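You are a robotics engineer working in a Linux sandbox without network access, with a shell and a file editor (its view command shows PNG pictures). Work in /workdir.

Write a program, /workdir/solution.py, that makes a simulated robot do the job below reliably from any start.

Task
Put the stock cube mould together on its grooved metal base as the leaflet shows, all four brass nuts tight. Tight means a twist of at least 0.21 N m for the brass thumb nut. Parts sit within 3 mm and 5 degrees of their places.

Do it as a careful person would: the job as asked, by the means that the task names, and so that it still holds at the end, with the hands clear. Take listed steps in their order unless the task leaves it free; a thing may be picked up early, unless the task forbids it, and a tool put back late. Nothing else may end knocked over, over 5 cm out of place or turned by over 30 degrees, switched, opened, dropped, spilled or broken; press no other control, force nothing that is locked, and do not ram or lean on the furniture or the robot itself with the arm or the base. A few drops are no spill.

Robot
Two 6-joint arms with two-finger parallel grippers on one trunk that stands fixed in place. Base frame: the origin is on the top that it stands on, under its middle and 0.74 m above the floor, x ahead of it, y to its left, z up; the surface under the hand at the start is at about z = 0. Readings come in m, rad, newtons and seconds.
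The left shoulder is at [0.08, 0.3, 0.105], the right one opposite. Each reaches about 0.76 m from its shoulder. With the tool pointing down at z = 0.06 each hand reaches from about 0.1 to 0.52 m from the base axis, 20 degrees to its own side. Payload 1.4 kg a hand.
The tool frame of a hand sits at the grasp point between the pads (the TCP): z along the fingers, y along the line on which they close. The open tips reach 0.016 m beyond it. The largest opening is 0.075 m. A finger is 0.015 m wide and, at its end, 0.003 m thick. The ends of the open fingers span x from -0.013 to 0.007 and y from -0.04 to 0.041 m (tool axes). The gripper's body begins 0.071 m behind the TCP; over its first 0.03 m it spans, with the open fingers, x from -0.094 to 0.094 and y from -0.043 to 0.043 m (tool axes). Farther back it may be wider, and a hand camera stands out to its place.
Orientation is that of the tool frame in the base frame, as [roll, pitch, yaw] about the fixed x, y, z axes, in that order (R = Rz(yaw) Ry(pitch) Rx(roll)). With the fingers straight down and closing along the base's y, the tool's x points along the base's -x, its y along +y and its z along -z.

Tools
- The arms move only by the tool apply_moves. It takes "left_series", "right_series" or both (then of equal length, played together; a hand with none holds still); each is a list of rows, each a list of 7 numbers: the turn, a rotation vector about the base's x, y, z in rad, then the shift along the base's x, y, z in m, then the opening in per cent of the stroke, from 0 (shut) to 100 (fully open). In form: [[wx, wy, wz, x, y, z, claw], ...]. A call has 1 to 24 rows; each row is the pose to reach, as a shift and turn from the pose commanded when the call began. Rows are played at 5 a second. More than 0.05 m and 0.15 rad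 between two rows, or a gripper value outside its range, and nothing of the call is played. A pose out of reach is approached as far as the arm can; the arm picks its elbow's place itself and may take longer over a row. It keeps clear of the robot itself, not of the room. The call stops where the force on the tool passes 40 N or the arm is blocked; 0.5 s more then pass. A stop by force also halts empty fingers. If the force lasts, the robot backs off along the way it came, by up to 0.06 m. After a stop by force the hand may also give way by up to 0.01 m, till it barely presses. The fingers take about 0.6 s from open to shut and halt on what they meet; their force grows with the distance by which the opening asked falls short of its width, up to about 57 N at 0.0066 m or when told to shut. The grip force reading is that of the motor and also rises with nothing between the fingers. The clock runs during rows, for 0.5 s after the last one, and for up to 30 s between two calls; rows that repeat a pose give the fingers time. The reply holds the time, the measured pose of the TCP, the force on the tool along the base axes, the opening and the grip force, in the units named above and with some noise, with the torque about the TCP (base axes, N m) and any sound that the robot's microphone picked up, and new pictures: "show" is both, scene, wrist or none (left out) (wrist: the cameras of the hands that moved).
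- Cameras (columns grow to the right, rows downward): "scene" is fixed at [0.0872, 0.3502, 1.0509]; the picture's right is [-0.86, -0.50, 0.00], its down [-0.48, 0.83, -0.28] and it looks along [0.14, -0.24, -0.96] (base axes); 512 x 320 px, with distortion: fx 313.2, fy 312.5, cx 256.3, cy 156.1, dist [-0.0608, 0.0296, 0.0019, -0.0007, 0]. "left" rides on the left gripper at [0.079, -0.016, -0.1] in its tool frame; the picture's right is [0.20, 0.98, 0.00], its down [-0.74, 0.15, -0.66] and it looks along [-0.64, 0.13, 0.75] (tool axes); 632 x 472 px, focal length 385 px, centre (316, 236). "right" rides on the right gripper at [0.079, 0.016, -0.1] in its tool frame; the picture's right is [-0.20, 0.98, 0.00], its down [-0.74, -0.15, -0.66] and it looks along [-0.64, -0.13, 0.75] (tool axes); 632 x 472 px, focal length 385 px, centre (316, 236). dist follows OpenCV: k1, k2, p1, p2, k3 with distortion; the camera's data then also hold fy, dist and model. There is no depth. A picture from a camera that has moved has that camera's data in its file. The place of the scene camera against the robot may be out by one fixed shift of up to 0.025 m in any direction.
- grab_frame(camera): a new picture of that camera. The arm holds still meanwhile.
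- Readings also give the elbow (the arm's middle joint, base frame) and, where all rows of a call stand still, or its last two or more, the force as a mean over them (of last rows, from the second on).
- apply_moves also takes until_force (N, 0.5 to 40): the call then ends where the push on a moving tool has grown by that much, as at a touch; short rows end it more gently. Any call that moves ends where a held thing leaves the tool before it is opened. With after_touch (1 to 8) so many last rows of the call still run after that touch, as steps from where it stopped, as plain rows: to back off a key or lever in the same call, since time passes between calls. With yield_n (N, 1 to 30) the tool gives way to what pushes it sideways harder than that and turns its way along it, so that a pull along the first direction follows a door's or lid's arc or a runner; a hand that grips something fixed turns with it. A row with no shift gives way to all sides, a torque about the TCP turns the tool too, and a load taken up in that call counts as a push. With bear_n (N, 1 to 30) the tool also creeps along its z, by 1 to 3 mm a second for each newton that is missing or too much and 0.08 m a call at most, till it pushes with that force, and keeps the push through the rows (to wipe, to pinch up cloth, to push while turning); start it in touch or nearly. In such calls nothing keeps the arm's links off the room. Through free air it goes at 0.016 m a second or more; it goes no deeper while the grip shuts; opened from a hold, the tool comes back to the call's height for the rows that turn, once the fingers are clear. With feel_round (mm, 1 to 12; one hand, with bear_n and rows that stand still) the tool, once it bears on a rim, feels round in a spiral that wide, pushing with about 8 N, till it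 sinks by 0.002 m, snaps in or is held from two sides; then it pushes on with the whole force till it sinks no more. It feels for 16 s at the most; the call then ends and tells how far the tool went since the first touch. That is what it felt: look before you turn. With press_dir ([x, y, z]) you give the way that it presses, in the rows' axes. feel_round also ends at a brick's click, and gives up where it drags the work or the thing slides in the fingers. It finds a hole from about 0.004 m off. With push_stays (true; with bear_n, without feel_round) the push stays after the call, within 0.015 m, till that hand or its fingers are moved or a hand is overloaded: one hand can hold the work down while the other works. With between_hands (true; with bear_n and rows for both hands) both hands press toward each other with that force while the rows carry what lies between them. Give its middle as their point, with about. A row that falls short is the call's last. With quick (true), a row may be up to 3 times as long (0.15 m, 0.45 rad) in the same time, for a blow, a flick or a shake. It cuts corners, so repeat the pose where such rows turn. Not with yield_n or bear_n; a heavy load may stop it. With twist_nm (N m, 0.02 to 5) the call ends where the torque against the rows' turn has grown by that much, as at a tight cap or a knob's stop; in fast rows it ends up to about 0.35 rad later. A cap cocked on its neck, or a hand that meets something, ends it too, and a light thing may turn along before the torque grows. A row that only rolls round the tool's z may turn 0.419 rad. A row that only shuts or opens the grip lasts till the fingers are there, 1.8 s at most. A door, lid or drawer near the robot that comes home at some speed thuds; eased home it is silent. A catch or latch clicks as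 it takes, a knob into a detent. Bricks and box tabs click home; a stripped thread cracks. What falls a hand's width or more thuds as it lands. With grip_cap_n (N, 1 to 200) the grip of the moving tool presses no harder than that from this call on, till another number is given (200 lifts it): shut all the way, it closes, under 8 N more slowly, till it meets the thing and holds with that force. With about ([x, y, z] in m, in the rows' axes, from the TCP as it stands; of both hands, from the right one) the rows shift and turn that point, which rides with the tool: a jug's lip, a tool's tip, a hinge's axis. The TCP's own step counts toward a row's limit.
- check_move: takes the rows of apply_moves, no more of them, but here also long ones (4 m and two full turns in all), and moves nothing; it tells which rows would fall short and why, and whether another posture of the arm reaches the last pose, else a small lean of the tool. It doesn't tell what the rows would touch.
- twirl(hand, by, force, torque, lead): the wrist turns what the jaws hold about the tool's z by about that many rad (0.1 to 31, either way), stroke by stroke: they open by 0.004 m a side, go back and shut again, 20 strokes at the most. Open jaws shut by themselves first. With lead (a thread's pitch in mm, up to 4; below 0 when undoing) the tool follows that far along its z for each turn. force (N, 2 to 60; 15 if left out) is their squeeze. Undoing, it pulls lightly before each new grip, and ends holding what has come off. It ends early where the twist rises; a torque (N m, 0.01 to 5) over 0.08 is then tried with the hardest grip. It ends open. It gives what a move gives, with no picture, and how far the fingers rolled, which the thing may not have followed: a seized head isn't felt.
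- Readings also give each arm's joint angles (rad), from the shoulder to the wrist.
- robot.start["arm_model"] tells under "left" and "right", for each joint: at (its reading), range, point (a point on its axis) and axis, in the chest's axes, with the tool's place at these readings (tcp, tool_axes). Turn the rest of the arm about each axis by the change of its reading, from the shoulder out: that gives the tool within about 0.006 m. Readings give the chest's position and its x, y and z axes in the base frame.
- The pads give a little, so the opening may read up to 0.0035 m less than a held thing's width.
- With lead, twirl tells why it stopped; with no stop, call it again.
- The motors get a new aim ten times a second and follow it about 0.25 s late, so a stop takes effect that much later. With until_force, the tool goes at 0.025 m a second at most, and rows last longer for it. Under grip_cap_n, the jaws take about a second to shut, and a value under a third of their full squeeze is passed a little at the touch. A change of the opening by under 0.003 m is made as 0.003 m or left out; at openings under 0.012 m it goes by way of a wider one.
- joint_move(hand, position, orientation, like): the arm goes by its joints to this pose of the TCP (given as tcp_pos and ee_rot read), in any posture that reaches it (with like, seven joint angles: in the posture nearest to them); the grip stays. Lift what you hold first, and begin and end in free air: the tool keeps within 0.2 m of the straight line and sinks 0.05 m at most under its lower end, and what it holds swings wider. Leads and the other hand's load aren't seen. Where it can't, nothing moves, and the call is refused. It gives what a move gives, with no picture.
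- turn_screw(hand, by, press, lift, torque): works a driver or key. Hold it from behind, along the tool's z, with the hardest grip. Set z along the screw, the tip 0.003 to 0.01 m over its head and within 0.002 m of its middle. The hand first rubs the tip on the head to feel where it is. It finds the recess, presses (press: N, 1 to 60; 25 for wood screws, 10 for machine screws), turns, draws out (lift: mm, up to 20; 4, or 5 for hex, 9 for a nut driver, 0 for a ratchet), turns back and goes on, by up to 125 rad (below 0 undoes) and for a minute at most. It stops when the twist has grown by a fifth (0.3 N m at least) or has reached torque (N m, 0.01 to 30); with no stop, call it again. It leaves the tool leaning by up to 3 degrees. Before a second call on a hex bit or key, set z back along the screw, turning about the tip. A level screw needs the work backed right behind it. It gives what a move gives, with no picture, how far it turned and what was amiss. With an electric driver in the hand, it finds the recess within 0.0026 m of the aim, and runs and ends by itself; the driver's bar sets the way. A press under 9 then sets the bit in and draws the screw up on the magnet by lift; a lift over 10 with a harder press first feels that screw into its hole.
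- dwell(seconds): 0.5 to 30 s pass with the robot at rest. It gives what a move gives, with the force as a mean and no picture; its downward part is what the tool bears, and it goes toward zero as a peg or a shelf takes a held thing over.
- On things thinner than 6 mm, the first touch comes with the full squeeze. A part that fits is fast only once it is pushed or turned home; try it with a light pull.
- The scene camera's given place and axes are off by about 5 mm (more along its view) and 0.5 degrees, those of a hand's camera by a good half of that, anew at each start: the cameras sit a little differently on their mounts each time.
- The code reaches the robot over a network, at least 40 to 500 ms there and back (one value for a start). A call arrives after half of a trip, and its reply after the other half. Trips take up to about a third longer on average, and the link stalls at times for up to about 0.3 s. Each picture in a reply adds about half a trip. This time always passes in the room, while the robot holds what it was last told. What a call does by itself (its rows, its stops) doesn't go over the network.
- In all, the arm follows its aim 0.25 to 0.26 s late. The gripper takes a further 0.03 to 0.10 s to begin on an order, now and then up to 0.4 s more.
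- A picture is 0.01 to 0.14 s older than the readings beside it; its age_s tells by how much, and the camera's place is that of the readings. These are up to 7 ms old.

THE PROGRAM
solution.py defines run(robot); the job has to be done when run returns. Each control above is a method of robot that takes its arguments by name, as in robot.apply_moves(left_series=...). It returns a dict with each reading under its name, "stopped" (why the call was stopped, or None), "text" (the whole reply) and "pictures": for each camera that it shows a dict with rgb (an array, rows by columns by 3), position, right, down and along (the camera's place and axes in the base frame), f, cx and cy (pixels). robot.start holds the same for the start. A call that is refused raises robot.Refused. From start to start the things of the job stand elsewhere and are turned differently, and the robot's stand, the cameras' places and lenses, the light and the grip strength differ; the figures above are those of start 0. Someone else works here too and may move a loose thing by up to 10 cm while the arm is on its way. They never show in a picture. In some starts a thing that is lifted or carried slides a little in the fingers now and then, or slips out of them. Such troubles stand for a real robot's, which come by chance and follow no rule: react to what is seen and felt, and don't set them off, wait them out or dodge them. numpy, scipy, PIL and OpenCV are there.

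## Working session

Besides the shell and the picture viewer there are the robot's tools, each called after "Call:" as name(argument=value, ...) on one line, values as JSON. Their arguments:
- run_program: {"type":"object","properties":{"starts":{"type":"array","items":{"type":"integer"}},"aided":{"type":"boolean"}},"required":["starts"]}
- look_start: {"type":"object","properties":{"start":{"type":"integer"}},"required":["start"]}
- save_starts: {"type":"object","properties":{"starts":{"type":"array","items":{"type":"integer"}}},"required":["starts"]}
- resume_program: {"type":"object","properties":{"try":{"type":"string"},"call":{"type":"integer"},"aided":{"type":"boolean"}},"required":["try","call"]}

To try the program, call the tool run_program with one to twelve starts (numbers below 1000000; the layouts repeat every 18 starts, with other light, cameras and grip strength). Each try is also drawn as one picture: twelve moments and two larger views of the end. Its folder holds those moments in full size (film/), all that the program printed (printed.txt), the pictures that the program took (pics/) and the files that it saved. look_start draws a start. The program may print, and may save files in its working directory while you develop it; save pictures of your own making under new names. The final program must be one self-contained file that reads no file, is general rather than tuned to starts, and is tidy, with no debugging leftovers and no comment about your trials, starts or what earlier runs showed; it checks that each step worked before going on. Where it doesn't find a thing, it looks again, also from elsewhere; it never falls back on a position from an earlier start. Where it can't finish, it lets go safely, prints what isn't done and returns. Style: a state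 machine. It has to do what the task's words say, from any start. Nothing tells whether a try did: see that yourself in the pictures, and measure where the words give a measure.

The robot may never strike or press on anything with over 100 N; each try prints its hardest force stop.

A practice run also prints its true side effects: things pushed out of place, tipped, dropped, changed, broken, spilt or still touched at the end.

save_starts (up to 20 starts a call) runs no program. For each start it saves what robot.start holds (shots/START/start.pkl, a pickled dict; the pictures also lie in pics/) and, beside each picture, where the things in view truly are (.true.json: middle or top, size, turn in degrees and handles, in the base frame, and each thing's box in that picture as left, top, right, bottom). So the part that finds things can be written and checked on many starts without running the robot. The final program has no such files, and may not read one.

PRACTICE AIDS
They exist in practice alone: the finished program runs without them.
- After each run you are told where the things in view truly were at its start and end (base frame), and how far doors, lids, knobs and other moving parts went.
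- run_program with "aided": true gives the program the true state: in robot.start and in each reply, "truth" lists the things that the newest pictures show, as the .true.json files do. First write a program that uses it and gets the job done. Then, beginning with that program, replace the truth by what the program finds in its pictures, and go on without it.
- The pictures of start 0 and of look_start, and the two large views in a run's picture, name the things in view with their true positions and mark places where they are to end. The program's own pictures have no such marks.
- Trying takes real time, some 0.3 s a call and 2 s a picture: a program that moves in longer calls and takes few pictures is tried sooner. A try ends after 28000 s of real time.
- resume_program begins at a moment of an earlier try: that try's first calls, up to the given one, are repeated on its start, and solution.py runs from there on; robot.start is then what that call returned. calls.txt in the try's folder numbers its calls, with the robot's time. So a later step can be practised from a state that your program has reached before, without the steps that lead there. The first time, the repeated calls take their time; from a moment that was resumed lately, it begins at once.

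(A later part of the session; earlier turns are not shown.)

View /workdir/dev/a.png

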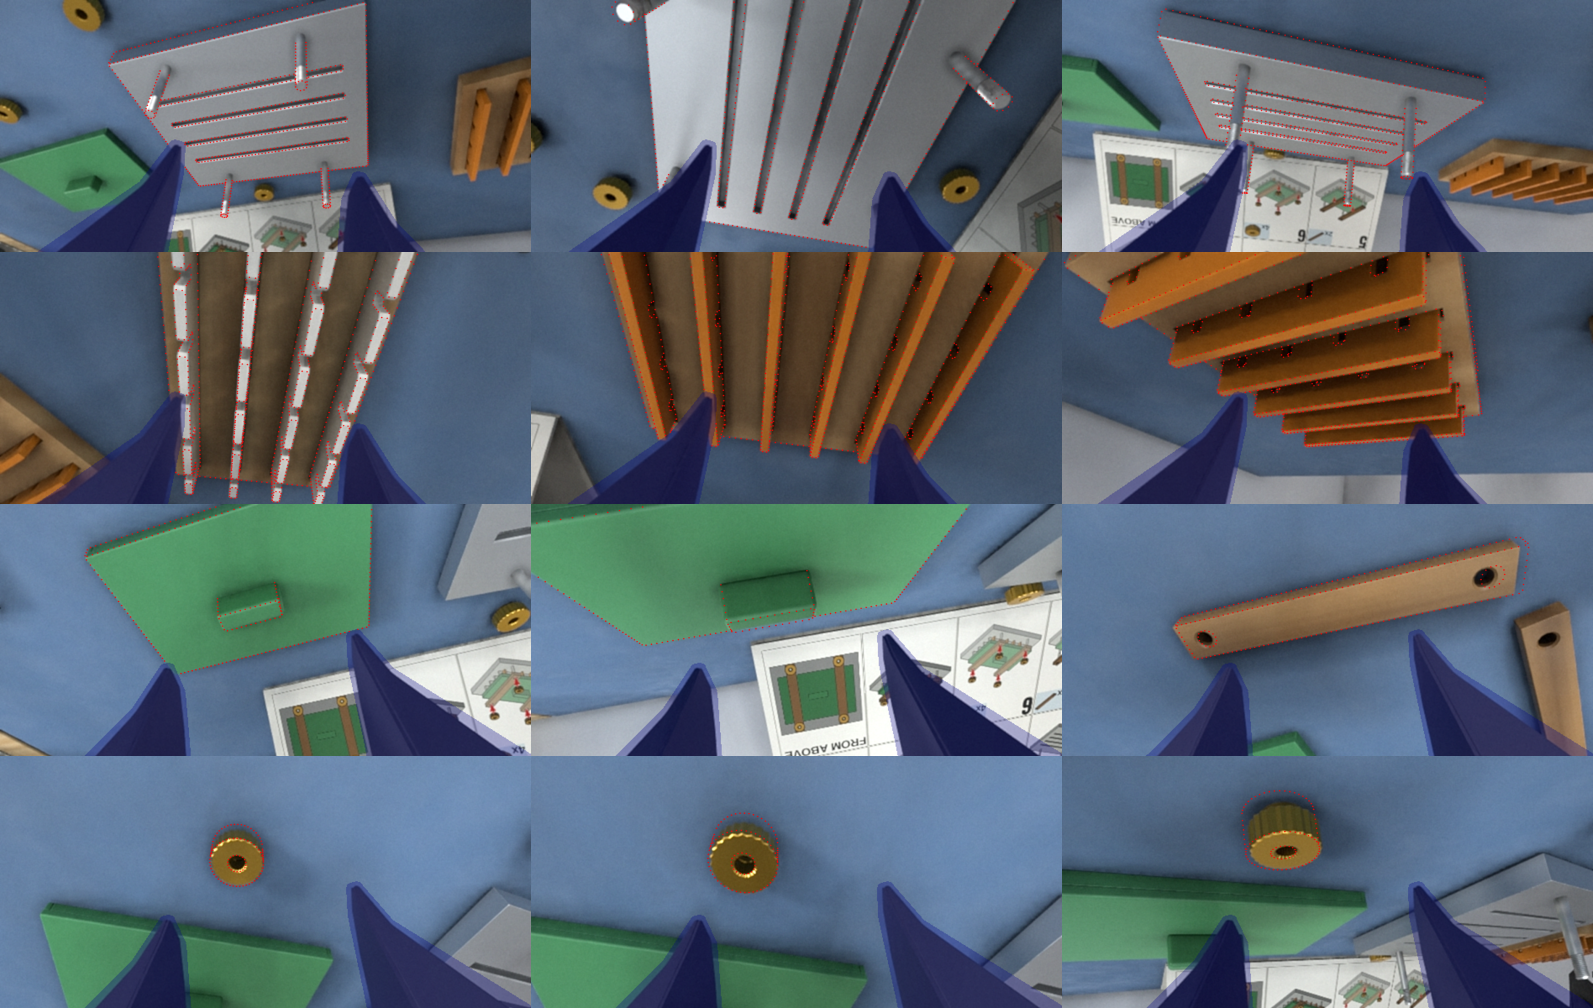

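```bash
cd /workdir && ls -la . src dev && cat src/00_head.py src/10_shapes.py
```

```text
.:
total 36
drwxr-xr-x  8 agent agent 4096 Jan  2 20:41 .
drwxr-xr-x 22 root  root  4096 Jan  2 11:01 ..
drwxr-xr-x  3 agent agent 4096 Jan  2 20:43 dev
drwxr-xr-x  2 agent agent 4096 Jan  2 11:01 pics
drwxr-xr-x  6 agent agent 4096 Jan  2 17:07 runs
drwxr-xr-x 20 agent agent 4096 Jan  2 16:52 shots
-rw-r--r--  1 agent agent 1133 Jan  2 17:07 solution.py
drwxr-xr-x  2 agent agent 4096 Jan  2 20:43 src
drwxr-xr-x  3 agent agent 4096 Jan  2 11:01 start0

dev:
total 14312
drwxr-xr-x 3 agent agent    4096 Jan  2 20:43 .
drwxr-xr-x 8 agent agent    4096 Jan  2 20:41 ..
drwxr-xr-x 2 agent agent    4096 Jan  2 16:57 __pycache__
-rw-r--r-- 1 agent agent 2159904 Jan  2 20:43 a.png
-rw-r--r-- 1 agent agent 1009658 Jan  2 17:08 b.png
-rw-r--r-- 1 agent agent     608 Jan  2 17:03 bar.pkl
-rw-r--r-- 1 agent agent  551882 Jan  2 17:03 bar.png
-rw-r--r-- 1 agent agent    2066 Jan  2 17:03 base.pkl
-rw-r--r-- 1 agent agent 2603951 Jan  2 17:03 base.png
-rw-r--r-- 1 agent agent     136 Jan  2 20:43 build.py
-rw-r--r-- 1 agent agent   45615 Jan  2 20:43 core.py
-rw-r--r-- 1 agent agent    1094 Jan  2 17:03 crack.pkl
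-rw-r--r-- 1 agent agent 1188799 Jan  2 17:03 crack.png
-rw-r--r-- 1 agent agent    1863 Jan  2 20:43 dv.py
-rw-r--r-- 1 agent agent    2360 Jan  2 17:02 geo.py
-rw-r--r-- 1 agent agent   87783 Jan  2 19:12 h_left.png
-rw-r--r-- 1 agent agent   83067 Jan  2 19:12 h_scene.png
-rw-r--r-- 1 agent agent    2053 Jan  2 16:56 kin.py
-rw-r--r-- 1 agent agent     520 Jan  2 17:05 lay.py
-rw-r--r-- 1 agent agent     932 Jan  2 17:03 lid.pkl
-rw-r--r-- 1 agent agent 1004268 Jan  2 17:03 lid.png
-rw-r--r-- 1 agent agent    1094 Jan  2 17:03 lrack.pkl
-rw-r--r-- 1 agent agent 1271888 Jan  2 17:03 lrack.png
-rw-r--r-- 1 agent agent 2308918 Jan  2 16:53 m0.png
-rw-r--r-- 1 agent agent 2193874 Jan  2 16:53 m1.png
-rw-r--r-- 1 agent agent     745 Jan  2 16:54 mont.py
-rw-r--r-- 1 agent agent     577 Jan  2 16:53 montage.py
-rw-r--r-- 1 agent agent    1170 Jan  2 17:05 reach.py
-rw-r--r-- 1 agent agent    1375 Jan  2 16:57 rec.py
-rw-r--r-- 1 agent agent     402 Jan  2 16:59 t1.py
-rw-r--r-- 1 agent agent     784 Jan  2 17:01 t2.py
-rw-r--r-- 1 agent agent    1563 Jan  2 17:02 t3.py
-rw-r--r-- 1 agent agent    2526 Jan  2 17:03 t4.py
-rw-r--r-- 1 agent agent    2060 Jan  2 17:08 t5.py
-rw-r--r-- 1 agent agent    3063 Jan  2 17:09 t6.py
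-rw-r--r-- 1 agent agent    1241 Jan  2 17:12 t7.py
-rw-r--r-- 1 agent agent    1372 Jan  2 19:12 t8.py
-rw-r--r-- 1 agent agent    1577 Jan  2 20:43 t9.py
-rw-r--r-- 1 agent agent     613 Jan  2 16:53 truths.py
-rw-r--r-- 1 agent agent    6117 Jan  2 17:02 vis.py

src:
total 64
drwxr-xr-x 2 agent agent  4096 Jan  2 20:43 .
drwxr-xr-x 8 agent agent  4096 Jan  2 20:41 ..
-rw-r--r-- 1 agent agent  2643 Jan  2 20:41 00_head.py
-rw-r--r-- 1 agent agent 10444 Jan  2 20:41 10_shapes.py
-rw-r--r-- 1 agent agent  6362 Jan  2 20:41 20_picture.py
-rw-r--r-- 1 agent agent 13206 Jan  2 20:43 30_belief.py
-rw-r--r-- 1 agent agent 12960 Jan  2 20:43 40_arm.py
"""Puts the stock cube mould together: long slats, cross slats, lid, clamp bars, thumb nuts.

The arms are soft and their readings are off, so every part is steered by the hand cameras. Edge
models of the parts are fitted to the pictures, and one Kalman filter keeps the poses of all parts
together with the errors of the arms and the cameras. The job itself is the state machine in Job.
"""
import itertools

import cv2
import numpy as np
from scipy.spatial.transform import Rotation

SIDES = ("left", "right")
EX, EY, EZ = np.eye(3)
UP = np.eye(4)


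# ----------------------------------------------------------------------------------------------
# Poses (4 x 4 matrices) and twists (shift first, then turn)
# ----------------------------------------------------------------------------------------------

def skew(v):
    return np.array([[0, -v[2], v[1]], [v[2], 0, -v[0]], [-v[1], v[0], 0]])


def turn(w):
    angle = np.sqrt(w[0] ** 2 + w[1] ** 2 + w[2] ** 2)
    if angle < 1e-12:
        return np.eye(3)
    k = skew(w) / angle
    return np.eye(3) + np.sin(angle) * k + (1 - np.cos(angle)) * k @ k


def turn_of(R):
    v = 0.5 * np.array([R[2, 1] - R[1, 2], R[0, 2] - R[2, 0], R[1, 0] - R[0, 1]])
    sine, cosine = np.linalg.norm(v), (np.trace(R) - 1) / 2
    if cosine < -0.9:
        return Rotation.from_matrix(R).as_rotvec()
    return v if sine < 1e-9 else v * np.arctan2(sine, cosine) / sine


def pose(R, p):
    T = np.eye(4)
    T[:3, :3], T[:3, 3] = R, p
    return T


def inverse(T):
    return pose(T[:3, :3].T, -T[:3, :3].T @ T[:3, 3])


def flat(x=0.0, y=0.0, z=0.0, yaw=0.0):
    return pose(turn(EZ * yaw), (x, y, z))


def step(twist):
    return pose(turn(twist[3:]), twist[:3])


def twist_of(T):
    return np.r_[T[:3, 3], turn_of(T[:3, :3])]


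def adjoint(T):
    A = np.zeros((6, 6))
    A[:3, :3] = A[3:, 3:] = T[:3, :3]
    A[:3, 3:] = skew(T[:3, 3]) @ T[:3, :3]
    return A


def apply(T, points):
    return np.asarray(points) @ T[:3, :3].T + T[:3, 3]


def shifted(T, shift):
    return pose(T[:3, :3], T[:3, 3] + shift)


def raised(T, height):
    return shifted(T, EZ * height)


def yaw_of(T):
    return np.arctan2(-T[0, 1], T[1, 1])


def wrap(angle, period=2 * np.pi):
    return (angle + period / 2) % period - period / 2


def tool_down(point, yaw=0.0, tilt=0.0):
    """Fingers down with the camera looking along yaw; tilt leans the wrist back toward the camera."""
    return pose(turn(EZ * yaw) @ turn(-EY * tilt) @ np.diag([-1.0, 1.0, -1.0]), point)


def apart(A, B):
    return np.linalg.norm(A[:2, 3] - B[:2, 3])


def orthonormal(R):
    u, _, vt = np.linalg.svd(R)
    return u @ vt


# ----------------------------------------------------------------------------------------------
# Models of the parts: x along the part, z up, origin in the middle of the underside
# ----------------------------------------------------------------------------------------------

TABLE, GREY, GREEN, WOOD, ORANGE, BRASS, DARK = range(7)
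PITCH = 0.030
SLAT = 0.0025
BASE_TOP = 0.018
GROOVE_FLOOR = 0.010
GRID_TOP = 0.046
LID_SKIRT, LID_TOP = 0.005, 0.011
BAR_FLOOR = GRID_TOP - LID_SKIRT + LID_TOP
BAR_TOP = BAR_FLOOR + 0.012
STUD_X, STUD_Y, STUD_TOP = 0.060, 0.080, 0.078
RACK_FLOOR, RACK_TOP = 0.007, 0.0155
NUT_RADIUS, NUT_HEIGHT = 0.014, 0.016
FINGER_TIP = 0.016


class Shape:
    """Points on a part's edges and the boxes that fill it.

    A row of edges holds the point, the edge's direction, the normals of the two faces that meet
    there and a weight. Posts are upright cylinders, whose outline depends on the eye.
    """

    def __init__(self, size=None, colour=GREY, spacing=0.004):
        self.size, self.colour, self.spacing = size, colour, spacing
        self.edges = np.zeros((0, 13))
        self.solids = np.zeros((0, 2, 3))
        self.posts = []

    def edge(self, a, b, face, other=None, weight=1.0):
        a, b = np.array(a, float), np.array(b, float)
        length = np.linalg.norm(b - a)
        count = max(1, round(length / self.spacing))
        along = (np.arange(count)[:, None] + 0.5) / count
        rest = np.r_[(b - a) / length, face, face if other is None else other, weight]
        self.edges = np.vstack([self.edges, np.hstack([a + along * (b - a), np.tile(rest, (count, 1))])])

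    def solid(self, low, high):
        self.solids = np.concatenate([self.solids, [[low, high]]])

    def box(self, low, high, foot=0.3, weight=1.0):
        self.solid(low, high)
        ends, axes = np.array([low, high], float), np.eye(3)
        for k, u, v in itertools.product(range(3), (0, 1), (0, 1)):
            i, j = (k + 1) % 3, (k + 2) % 3
            a = ends[0].copy()
            a[i], a[j] = ends[u, i], ends[v, j]
            b = a.copy()
            b[k] = ends[1, k]
            share = foot if k != 2 and a[2] == ends[0, 2] else 1.0
            if share:
                self.edge(a, b, axes[i] * (2 * u - 1), axes[j] * (2 * v - 1), weight * share)

    def slot(self, half_length, y, half_width, z, weight=1.0):
        for sign in (-1, 1):
            side = y + sign * half_width
            self.edge((-half_length, side, z), (half_length, side, z), EZ, weight=weight)
            end = sign * half_length
            self.edge((end, y - half_width, z), (end, y + half_width, z), EZ, weight=2 * weight)

    def ring(self, x, y, z, radius, count, rim=True, face=EZ, weight=1.0):
        angle = np.arange(count) * 2 * np.pi / count
        out = np.c_[np.cos(angle), np.sin(angle), 0 * angle]
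        faces = np.tile(face, (count, 1))
        rows = np.c_[(x, y, z) + radius * out, np.cross(EZ, out), faces, out if rim else faces, np.full(count, weight)]
        self.edges = np.vstack([self.edges, rows])

    def post(self, x, y, radius, low, high):
        self.posts.append((x, y, radius, low, high))
        for a, b in ((0.92, 0.38), (0.7, 0.7), (0.38, 0.92))[(0 if radius > 0.01 else 1):(3 if radius > 0.01 else 2)]:
            self.solid((x - a * radius, y - b * radius, low), (x + a * radius, y + b * radius, high))

    def facing(self, eye):
        """The edge rows that are turned toward an eye (given in the part's frame)."""
        sight = eye - self.edges[:, :3]
        sight /= np.linalg.norm(sight, axis=1)[:, None]
        cosine = np.maximum((sight * self.edges[:, 6:9]).sum(1), (sight * self.edges[:, 9:12]).sum(1))
        rows = [self.edges[cosine > 0.03]]
        for x, y, radius, low, high in self.posts:
            dx, dy = eye[0] - x, eye[1] - y
            if np.hypot(dx, dy) > 1.2 * radius:
                z = np.arange(low + 0.002, high - 0.001, self.spacing)
                for sign in (-1, 1):
                    angle = np.arctan2(dy, dx) + sign * np.arccos(radius / np.hypot(dx, dy))
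                    row = np.tile(np.r_[x + radius * np.cos(angle), y + radius * np.sin(angle), 0, EZ, EZ, EZ, 1], (len(z), 1))
                    row[:, 2] = z
                    rows.append(row)
        return np.vstack(rows)

    def hides(self, points, eye):
        """Which points (in the part's frame) it hides from the eye."""
        if not len(self.solids) or not len(points):
            return np.zeros(len(points), bool)
        ray = eye - points
        ray = np.where(np.abs(ray) < 1e-9, 1e-9, ray)[:, None]
        one = (self.solids[None, :, 0] + 0.0003 - points[:, None]) / ray
        two = (self.solids[None, :, 1] - 0.0003 - points[:, None]) / ray
        enter, leave = np.minimum(one, two).max(2), np.maximum(one, two).min(2)
        return ((leave > np.maximum(enter, 0.004)) & (enter < 1)).any(1)

    def gap(self, points):
        """How far points (in the part's frame) are from its boxes."""
        out = np.maximum(self.solids[None, :, 0] - points[:, None], points[:, None] - self.solids[None, :, 1])
        return (np.linalg.norm(np.maximum(out, 0), axis=2) + np.minimum(out.max(2), 0)).min(1)


def base_shape():
    shape = Shape((0.22, 0.19, BASE_TOP))
    shape.box((-0.11, -0.095, 0), (0.11, 0.095, BASE_TOP), foot=0.15)
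    for k in range(4):
        shape.slot(0.0905, (k - 1.5) * PITCH, 0.003, BASE_TOP, 0.7)
    for x, y in itertools.product((-STUD_X, STUD_X), (-STUD_Y, STUD_Y)):
        shape.post(x, y, 0.004, BASE_TOP + 0.006, STUD_TOP)
        shape.ring(x, y, STUD_TOP, 0.004, 10)
    return shape


def slat_shape(half_length, height, notches, upward, colour):
    """A slat with notches that open upward or downward."""
    shape = Shape((2 * half_length, 2 * SLAT, height), colour, 0.003)
    mouth, back = (height, 0.0) if upward else (0.0, height)
    out = EZ if upward else -EZ
    root, chamfer = mouth - 0.0145 * out[2], 0.0013
    centres = (np.arange(notches) - (notches - 1) / 2) * PITCH
    marks = np.r_[-half_length, np.c_[centres - 0.003, centres + 0.003].ravel(), half_length]
    shape.solid((-half_length, -SLAT, min(root, back)), (half_length, SLAT, max(root, back)))
    for a, b in zip(marks[::2], marks[1::2]):
        inner = root - 0.001 * out[2]
        shape.solid((a, -SLAT, min(inner, mouth)), (b, SLAT, max(inner, mouth)))
        cut = [chamfer * (abs(x) < half_length) for x in (a, b)]
        for side in (-1, 1):
            shape.edge((a + cut[0], side * SLAT, mouth), (b - cut[1], side * SLAT, mouth), out, side * EY)
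        for x, sign, c in ((a, -1, cut[0]), (b, 1, cut[1])):
            shape.edge((x - sign * c, -SLAT, mouth), (x - sign * c, SLAT, mouth), out, out if c else sign * EX)
            for side in (-1, 1):
                y = side * SLAT
                shape.edge((x, y, root if c else back), (x, y, mouth - c * out[2]), sign * EX, side * EY)
    for side in (-1, 1):
        y = side * SLAT
        shape.edge((-half_length, y, back), (half_length, y, back), -out, side * EY)
        shape.edge((side * half_length, -SLAT, back), (side * half_length, SLAT, back), -out, side * EX, 2.0)
        for x in centres:
            shape.edge((x - 0.003, y, root), (x + 0.003, y, root), out, side * EY)
    return shape


def rack_shape(half_length, half_width, slots, pitch, slot_length):
    shape = Shape((2 * half_length, 2 * half_width, RACK_TOP), WOOD)
    shape.box((-half_length, -half_width, 0), (half_length, half_width, RACK_TOP), foot=0.15)
    shape.slots = (np.arange(slots) - (slots - 1) / 2) * pitch
    for y in shape.slots:
        shape.slot(slot_length / 2 + 0.001, y, 0.0033, RACK_TOP, 0.3)
    return shape


def lid_shape():
    shape = Shape((0.191, 0.131, LID_TOP), GREEN)
    shape.box((-0.0957, -0.0655, 0), (0.0957, 0.0655, LID_TOP))
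    shape.box((-0.023, -0.0077, LID_TOP), (0.023, 0.0077, 0.034), foot=0, weight=0.5)
    return shape


def bar_shape():
    shape = Shape((0.19, 0.024, 0.012), WOOD, 0.003)
    shape.box((-0.095, -0.012, 0), (0.095, 0.012, 0.0118))
    for x in (-STUD_Y, STUD_Y):
        shape.ring(x, 0, 0.012, 0.0055, 14, rim=False, weight=0.7)
    return shape


def nut_shape():
    shape = Shape((2 * NUT_RADIUS, 2 * NUT_RADIUS, NUT_HEIGHT), BRASS, 0.002)
    shape.post(0, 0, NUT_RADIUS, 0, NUT_HEIGHT)
    shape.ring(0, 0, NUT_HEIGHT, NUT_RADIUS, 48)
    shape.ring(0, 0, 0, NUT_RADIUS, 48, face=-EZ, weight=0.5)
    shape.ring(0, 0, NUT_HEIGHT, 0.0048, 18, rim=False)
    return shape


# A finger's corners in tool axes, with y counted outward from its pad.
FINGER = dict(tip=(0.0056, 0.0001, 0.016), tip_out=(0.0059, 0.0027, 0.0159), knee=(0.0059, 0.0077, -0.0113),
              root_out=(0.0062, 0.0216, -0.045), root=(0.0057, 0.0026, -0.045), heel=(-0.0074, -0.0001, 0.0145),
              back=(-0.0459, 0.0019, -0.03))


def finger_point(corner, side, opening):
    return np.array([corner[0], side * (opening / 2 + corner[1]), corner[2]])


def fingers_shape(opening):
    shape = Shape(colour=DARK, spacing=0.002)
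    for side in (-1, 1):
        at = {name: finger_point(corner, side, opening) for name, corner in FINGER.items()}
        for a, b, face, weight in (("tip", "tip_out", EX, 3), ("tip_out", "knee", EX, 1), ("knee", "root_out", EX, 0.3),
                                   ("tip", "root", side * EY, 0.5), ("tip", "heel", -side * EY, 1),
                                   ("heel", "back", -side * EY, 0.5)):
            shape.edge(at[a], at[b], face, weight=weight)
    return shape


def finger_hulls(opening):
    """Convex pieces that cover both fingers as the hand's camera sees them."""
    point = [FINGER[name] for name in ("tip", "tip_out", "heel", "knee")]
    knee = [FINGER["knee"], (0.006, 0.001, -0.0113), (-0.031, 0.001, -0.0113), (-0.031, 0.0077, -0.0113)]
    root = [(0.007, 0.002, -0.062), (0.007, 0.03, -0.058), (-0.075, 0.002, -0.062), (-0.075, 0.03, -0.062)]
    return [np.array([finger_point(corner, side, opening) for corner in piece])
            for side in (-1, 1) for piece in (point + knee, knee + root)]


SHAPES = {"base": base_shape(), "long rack": rack_shape(0.1003, 0.0602, 4, 0.030, 0.18),
          "cross rack": rack_shape(0.0705, 0.096, 6, 0.032, 0.12), "long slat": slat_shape(0.09, 0.036, 6, True, GREY),
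          "cross slat": slat_shape(0.06, 0.028, 4, False, ORANGE), "lid": lid_shape(), "bar": bar_shape(),
          "nut": nut_shape()}
```

```bash
cd /workdir && cat src/20_picture.py src/30_belief.py
```

```text
# ----------------------------------------------------------------------------------------------
# Pictures: projection, edges and colours
# ----------------------------------------------------------------------------------------------

# Colours as log(red / green) and log(blue / green), with their spread.
COLOURS = {TABLE: (-0.18, 0.19, 0.07), GREY: (0.0, 0.0, 0.06), GREEN: (-0.50, -0.35, 0.16), WOOD: (0.26, -0.36, 0.13),
           ORANGE: (0.52, -0.92, 0.20), BRASS: (0.20, -0.78, 0.17)}


class Picture:
    def __init__(self, data):
        self.rgb = np.ascontiguousarray(data["rgb"])
        self.height, self.width = self.rgb.shape[:2]
        self.focal = np.array([data["f"], data.get("fy", data["f"])], float)
        self.centre = np.array([data["cx"], data["cy"]], float) - 0.5
        self.dist = None if data.get("dist") is None else np.array(data["dist"], float)
        self.place = pose(orthonormal(np.array([data["right"], data["down"], data["along"]], float).T), data["position"])
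        self.log = np.log(cv2.GaussianBlur(self.rgb.astype(np.float32), (0, 0), 0.7) + 12)
        self.free = np.ones((self.height, self.width), np.uint8)
        self._colours = self._edge_maps = None

    def pixels(self, points):
        xy = points[..., :2] / np.maximum(points[..., 2:], 1e-3)
        if self.dist is not None:
            k1, k2, p1, p2, k3 = self.dist[:5]
            x, y = xy[..., 0], xy[..., 1]
            r = np.minimum(x * x + y * y, 2.0)
            scale = 1 + r * (k1 + r * (k2 + r * k3))
            xy = np.stack([x * scale + 2 * p1 * x * y + p2 * (r + 2 * x * x),
                           y * scale + p1 * (r + 2 * y * y) + 2 * p2 * x * y], -1)
        return xy * self.focal + self.centre

    def lookup(self, image, pixels, outside=0):
        """Values of an image at these pixels."""
        u, v = np.clip(pixels[..., 0], -9, 9999).round().astype(int), np.clip(pixels[..., 1], -9, 9999).round().astype(int)
        inside = (u >= 2) & (v >= 2) & (u < self.width - 2) & (v < self.height - 2)
        values = image[v * inside, u * inside]
        return np.where(inside.reshape(inside.shape + (1,) * (image.ndim - 2)), values, outside)

    def block(self, points, margin):
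        """Takes the outline of these points (camera axes) out of the picture."""
        hull = cv2.convexHull(np.clip(self.pixels(points), -3000, 3000).astype(np.int32))
        cv2.fillConvexPoly(self.free, hull, 0)
        cv2.polylines(self.free, [hull], True, 0, 2 * margin)

    def project(self, points, directions):
        """Pixels of edge points (camera axes), the edges' normals there, and how little they are foreshortened."""
        pixels = self.pixels(points)
        along = self.pixels(points + 1e-4 * directions) - pixels
        length = np.linalg.norm(along, axis=1) + 1e-12
        return pixels, np.c_[-along[:, 1], along[:, 0]] / length[:, None], length * points[:, 2] / self.focal[0] / 1e-4

    def snap(self, pixels, normals, reach):
        """Looks across each model edge for a picture edge; gives its offset and how clear it is (0 to 1)."""
        across = np.arange(-reach - 1, reach + 1.01, 0.5)
        line = (pixels[:, None] + across[None, :, None] * normals[:, None]).astype(np.float32)
        along = np.c_[normals[:, 1], -normals[:, 0]].astype(np.float32)[:, None]
        profile = sum(cv2.remap(self.log, line + shift * along, None, cv2.INTER_LINEAR, borderMode=cv2.BORDER_REPLICATE)
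                      for shift in (-2, -1, 0, 1, 2)) / 5
        slope = np.sqrt(((profile[:, 2:] - profile[:, :-2]) ** 2).mean(2))
        middle, offsets = slope[:, 1:-1], across[2:-2]
        merit = np.minimum(middle, 0.05) ** 0.5 * middle ** 0.15 * np.exp(-0.5 * (offsets / (0.6 * reach)) ** 2)
        merit *= (middle >= slope[:, :-2]) & (middle > slope[:, 2:])
        row, best = np.arange(len(merit)), merit.argmax(1)
        before, peak, after = slope[row, best], slope[row, best + 1], slope[row, best + 2]
        offset = offsets[best] + 0.25 * np.clip((before - after) / np.minimum(before - 2 * peak + after, -1e-9), -1, 1)
        return offset, np.where(merit[row, best] > 0, np.clip((peak - 0.006) / 0.022, 0, 1), 0)

    def edge_maps(self):
        """For 12 directions of the normal, the distance from each pixel to the nearest such edge."""
        if self._edge_maps is None:
            smooth = cv2.GaussianBlur(self.log, (0, 0), 1.0)
            gx, gy = cv2.Sobel(smooth, cv2.CV_32F, 1, 0) / 8, cv2.Sobel(smooth, cv2.CV_32F, 0, 1) / 8
            channel = (gx * gx + gy * gy).argmax(2)[..., None]
            gx, gy = (np.take_along_axis(g, channel, 2)[..., 0] for g in (gx, gy))
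            edges = cv2.Canny((gx * 1e4).astype(np.int16), (gy * 1e4).astype(np.int16), 110, 190, L2gradient=True) > 0
            angle = np.arctan2(gy, gx)
            self._edge_maps = np.stack([
                cv2.distanceTransform((~(edges & (np.abs(wrap(angle - k * np.pi / 12, np.pi)) < 0.26))).astype(np.uint8),
                                      cv2.DIST_L2, 3) for k in range(12)], -1)
        return self._edge_maps

    def colours(self):
        """For each pixel, the shares of the colour classes; all zero where it can't be told."""
        if self._colours is None:
            log = np.log(cv2.GaussianBlur(self.rgb.astype(np.float32), (0, 0), 0.6) + 6)
            chroma = np.stack([log[..., 0] - log[..., 1], log[..., 2] - log[..., 1]], -1)
            light = log.mean(2)
            table = np.array(COLOURS[TABLE][:2])
            cast, level = table, np.median(light)
            blue = (np.linalg.norm(chroma - table, axis=2) < 0.15) & (self.free > 0)
            if blue.mean() > 0.04:
                cast, level = np.median(chroma[blue], 0), np.median(light[blue])
            chroma -= np.clip(0.7 * (cast - table), -0.06, 0.06).astype(np.float32)
            cost = np.stack([np.linalg.norm(chroma - np.float32(c[:2]), axis=2) / c[2] for c in COLOURS.values()], -1)
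            share = 1 / (1 + cost ** 2) ** 3
            share /= share.sum(2, keepdims=True)
            dark = np.clip((level - 0.25 - light) / 0.25, 0, 1) * (share[..., GREY] + 0.5 * share[..., TABLE])
            share = np.concatenate([share * (1 - dark[..., None]), dark[..., None]], 2)
            self._colours = (share * self.free[..., None]).astype(np.float32)
        return self._colours


# ----------------------------------------------------------------------------------------------
# What the robot believes: a tree of frames whose errors share one Kalman filter
# ----------------------------------------------------------------------------------------------

STATES = 256


def spread(shift, angle):
    """Standard deviations of a pose, from those of its shifts (m) and turns (rad)."""
    return np.r_[np.broadcast_to(shift, 3), np.broadcast_to(angle, 3)]


def lying(shift, yaw):
    return spread((shift, shift, 0.0001), (0.0005, 0.0005, yaw))


class Frame:
    """A camera or a part, placed relative to its parent (None is the base frame)."""

    def __init__(self, belief, kind=None):
        self.belief, self.kind, self.shape = belief, kind, SHAPES.get(kind)
        self.states = belief.enrol(self, 6)
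        self.parent, self.local, self.seat = None, None, None

    def put(self, parent, local, deviation):
        self.parent, self.local = parent, local
        self.belief.reset(self.states, deviation)

    def loosen(self, deviation):
        self.belief.covariance[self.states, self.states] += np.diag(deviation ** 2)

    def nudge(self, change):
        if self.local is not None:
            self.local = self.local @ step(change)

    def pose(self):
        return self.local if self.parent is None else self.parent.pose() @ self.local

    def sensitivity(self):
        """The twist (base frame) that each of the filter's states gives this frame."""
        twists = np.zeros((6, STATES)) if self.parent is None else self.parent.sensitivity()
        twists[:, self.states] = adjoint(self.pose())
        return twists

    def top(self):
        return apply(self.pose(), EZ * self.shape.size[2])


class Match:
    """How well a part's model agreed with a picture."""

    def __init__(self, points=0.0, edges=0.0):
        self.points, self.edges = points, edges

    def good(self, share=0.5, points=12):
        return self.points >= points and self.edges >= share


class Belief:
    def __init__(self):
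        self.covariance = np.zeros((STATES, STATES))
        self.members, self.used = [], 0
        self.parts = []
        self.random = np.random.default_rng(0)

    def enrol(self, member, count):
        self.used += count
        states = slice(self.used - count, self.used)
        self.members.append((member, states))
        return states

    def part(self, kind):
        self.parts.append(Frame(self, kind))
        return self.parts[-1]

    def known(self, *kinds):
        return [part for part in self.parts if part.local is not None and (not kinds or part.kind in kinds)]

    def children(self, parent):
        return [part for part in self.known() if part.parent is parent]

    def reset(self, states, deviation):
        self.covariance[states, :] = self.covariance[:, states] = 0
        self.covariance[states, states] = np.diag(np.asarray(deviation) ** 2)

    def nudge(self, change):
        for member, states in self.members:
            member.nudge(change[states])

    def doubt(self, frame, other):
        """Standard deviations of a frame's pose (in its own axes) as seen from another frame."""
        twists = adjoint(inverse(frame.pose())) @ (frame.sensitivity() - other.sensitivity())
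        return np.sqrt(np.maximum(np.diag(twists @ self.covariance @ twists.T), 0))

    def unhidden(self, points, eye):
        """Which points (base frame) no known part hides from the eye."""
        clear = np.ones(len(points), bool)
        for part in self.known():
            into = inverse(part.pose())
            local, origin = apply(into, points), apply(into, eye)
            ray = local - origin
            low, high = part.shape.solids[:, 0].min(0), part.shape.solids[:, 1].max(0)
            with np.errstate(divide="ignore", invalid="ignore"):
                one, two = (low - origin) / ray, (high - origin) / ray
            enter = np.minimum(one, two).max(1)
            near = np.flatnonzero(clear & (np.maximum(one, two).min(1) > enter) & (enter < 1))
            clear[near] = ~part.shape.hides(local[near], origin)
        return clear

    def observe(self, picture, camera, parts, need=(), share=0.5):
        """Fits the parts to a picture, and learns from it if those in need agree with it. Gives their matches."""
        fit = Fit(self, picture, camera, parts, np.zeros(STATES))
        guess = fit.search() if fit.reach > 4 else fit.refine(fit.origin, (5, 4, 3))[0]
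        change = fit.gain @ guess
        self.nudge(change)
        fit = Fit(self, picture, camera, parts, -change)
        guess, information, matches = fit.refine(fit.origin, (3, 2, 2, 2))
        matches = dict(zip(parts, matches))
        if all(matches[part].good(share) for part in need):
            self.nudge(fit.gain @ guess - change)
            self.covariance -= fit.gain @ (np.eye(len(guess)) - np.linalg.inv(information)) @ fit.gain.T
            self.covariance = (self.covariance + self.covariance.T) / 2
        else:
            self.nudge(-change)
        return matches


class Fit:
    """The fit of some parts to one picture.

    Its unknowns are a vector with a standard normal prior, which basis turns into a twist of each
    part relative to the camera, and gain into a change of the filter's states.
    """

    def __init__(self, belief, picture, camera, parts, mean):
        self.belief, self.picture, self.parts = belief, picture, parts
        self.eye = camera.pose()
        own = camera.sensitivity()
        self.world = [part.pose() for part in parts]
        self.seen = [inverse(self.eye) @ T for T in self.world]
        twists = np.vstack([adjoint(inverse(T)) @ (part.sensitivity() - own) for T, part in zip(self.world, parts)])
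        values, vectors = np.linalg.eigh(twists @ belief.covariance @ twists.T)
        values, vectors = np.sqrt(values[values > 1e-11]), vectors[:, values > 1e-11]
        self.basis = (vectors * values).reshape(len(parts), 6, -1)
        self.gain = belief.covariance @ twists.T @ (vectors / values)
        self.offset = (twists @ mean).reshape(-1, 6)
        self.origin = -(vectors / values).T @ self.offset.ravel()
        rows = [part.shape.facing(inverse(M)[:3, 3]) for part, M in zip(parts, self.seen)]
        self.owner = np.concatenate([np.full(len(r), k) for k, r in enumerate(rows)])
        self.rows = np.vstack(rows)
        points, directions = self.placed(np.array(self.world))
        clear = belief.unhidden(points, self.eye[:3, 3])
        points, directions = self.placed(np.array(self.seen))
        pixels, self.normals, length = picture.project(points, directions)
        size = np.array([picture.width, picture.height])
        keep = clear & (points[:, 2] > 0.03) & (length > 0.15) & (np.abs(pixels - size / 2) < size / 2 + 60).all(1)
        self.rows, self.owner, self.normals = self.rows[keep], self.owner[keep], self.normals[keep]
        self.reach = 0.0
        if keep.any():
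            slopes = self.slopes(np.array(self.seen), points[keep], self.normals, slice(None))
            self.reach = np.percentile(np.linalg.norm(slopes, axis=1), 80)

    def poses(self, guess):
        return np.array([M @ step(twist) for M, twist in zip(self.seen, self.offset + self.basis @ guess)])

    def placed(self, poses, some=slice(None)):
        T, rows = poses[self.owner[some]], self.rows[some]
        return (np.einsum("nij,nj->ni", T[:, :3, :3], rows[:, :3]) + T[:, :3, 3],
                np.einsum("nij,nj->ni", T[:, :3, :3], rows[:, 3:6]))

    def slopes(self, poses, points, normals, some):
        """How far each unknown moves each edge point across its edge, in pixels."""
        pull = np.c_[normals, -(normals * points[:, :2]).sum(1) / points[:, 2]] * self.picture.focal[0] / points[:, 2:]
        pull = np.einsum("nij,ni->nj", poses[self.owner[some], :3, :3], pull)
        twist = np.c_[pull, np.cross(self.rows[some, :3], pull)]
        return np.einsum("ni,nij->nj", twist, self.basis[self.owner[some]])

    def refine(self, guess, reaches, stride=1):
        """Pulls the model onto the nearest edges; gives the unknowns, their information and the matches."""
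        information, matches = np.eye(len(guess)), [Match() for _ in self.parts]
        for reach in reaches:
            poses = self.poses(guess)
            some = np.arange(0, len(self.rows), stride)
            points, directions = self.placed(poses, some)
            pixels, normals, _ = self.picture.project(points, directions)
            free = self.picture.lookup(self.picture.free, pixels) > 0
            if free.sum() < 6:
                break
            some, points, pixels, normals = some[free], points[free], pixels[free], normals[free]
            offset, clarity = self.picture.snap(pixels, normals, reach)
            slopes = self.slopes(poses, points, normals, some)
            weight = self.rows[some, 12] * clarity ** 2 / (1 + (offset / (0.35 * reach + 0.2)) ** 2) ** 2
            weight *= stride / (1.0 + 0.5 * reach) ** 2
            information = np.eye(len(guess)) + slopes.T @ (slopes * weight[:, None])
            guess = guess + np.linalg.solve(information, slopes.T @ (weight * offset) - guess)
            count = np.bincount(self.owner[some], self.rows[some, 12], len(self.parts))
            hits = np.bincount(self.owner[some], self.rows[some, 12] * clarity * np.exp(-0.5 * offset ** 2), len(self.parts))
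            matches = [Match(stride * n, h / max(n, 1e-6)) for n, h in zip(count, hits)]
        return guess, information, matches

    def spots(self):
        """Points on and round the parts that lie on the table, with the colours they should show."""
        owners, points, colours = [], [], []
        for k, part in enumerate(self.parts):
            if part.parent is None and part.shape.size:
                length, width, height = part.shape.size
                angle = np.arange(24) * np.pi / 12
                ring = np.c_[np.cos(angle), np.sin(angle)]
                if part.kind != "nut":
                    ring /= np.abs(ring).max(1, keepdims=True)
                half = np.array([length, width]) / 2
                spots = np.r_[np.c_[ring * (half - min(0.005, width / 3)), np.full(24, height)], np.c_[ring * (half + 0.008), np.zeros(24)]]
                clear = self.belief.unhidden(apply(self.world[k], spots), self.eye[:3, 3])
                owners += [k] * clear.sum()
                points += list(spots[clear])
                colours += list(np.repeat([part.shape.colour, TABLE], 24)[clear])
        return np.array(owners, int), np.reshape(points, (-1, 3)), np.array(colours, int)

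    def pixels_of(self, guesses, owners, points):
        """The pixels of some points of the parts, for each of many guesses."""
        pixels = np.zeros((len(guesses), len(points), 2))
        for k in np.unique(owners):
            twists = self.offset[k] + guesses @ self.basis[k].T
            moved = points[owners == k] @ Rotation.from_rotvec(twists[:, 3:]).as_matrix().transpose(0, 2, 1) + twists[:, None, :3]
            pixels[:, owners == k] = self.picture.pixels(apply(self.seen[k], moved))
        return pixels

    def search(self):
        """Tries many guesses from the prior, then refines the most promising ones."""
        picture, random = self.picture, self.belief.random
        count = np.bincount(self.owner)[self.owner]
        chance = self.rows[:, 12] / np.sqrt(count)
        some = random.choice(len(self.rows), min(200, len(self.rows)), False, chance / chance.sum())
        sector = np.round(np.arctan2(self.normals[some, 1], self.normals[some, 0]) * 12 / np.pi).astype(int) % 12
        spots = self.spots()

        def colour_merit(guesses):
            if not len(spots[0]):
                return np.zeros(len(guesses))
            shares = picture.lookup(picture.colours(), self.pixels_of(guesses, *spots[:2]))
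            right = np.take_along_axis(shares, spots[2][None, :, None], 2)[..., 0]
            return right.sum(1) / (shares.sum((1, 2)) + 3)

        def merit(guesses, width):
            pixels = self.pixels_of(guesses, self.owner[some], self.rows[some, :3])
            free = picture.lookup(picture.free, pixels)
            u = np.clip(pixels[..., 0], 0, picture.width - 1).round().astype(int)
            v = np.clip(pixels[..., 1], 0, picture.height - 1).round().astype(int)
            hits = np.exp(-picture.edge_maps()[v, u, sector] / width) * free
            return hits.sum(1) / (free.sum(1) + 12) + 0.6 * colour_merit(guesses) - 0.002 * (guesses ** 2).sum(1)

        guesses = random.normal(size=(800, len(self.origin))) * random.uniform(0.2, 1.5, (800, 1))
        for width, scatter in ((max(4.0, self.reach / 3), 0.35), (max(3.0, self.reach / 6), 0.15)):
            best = guesses[np.argsort(-merit(guesses, width))[:30]]
            guesses = np.r_[best, np.repeat(best, 16, 0) + random.normal(size=(480, len(self.origin))) * scatter]
        starts = np.r_[guesses[np.argsort(-merit(guesses, 3.0))[[0, 1, 3, 8, 20, 50]]], [self.origin]]
        ends = np.array([self.refine(guess, (10, 7, 5, 3, 3), 1 + len(self.rows) // 350)[0] for guess in starts])
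        return ends[merit(ends, 1.5).argmax()]
```

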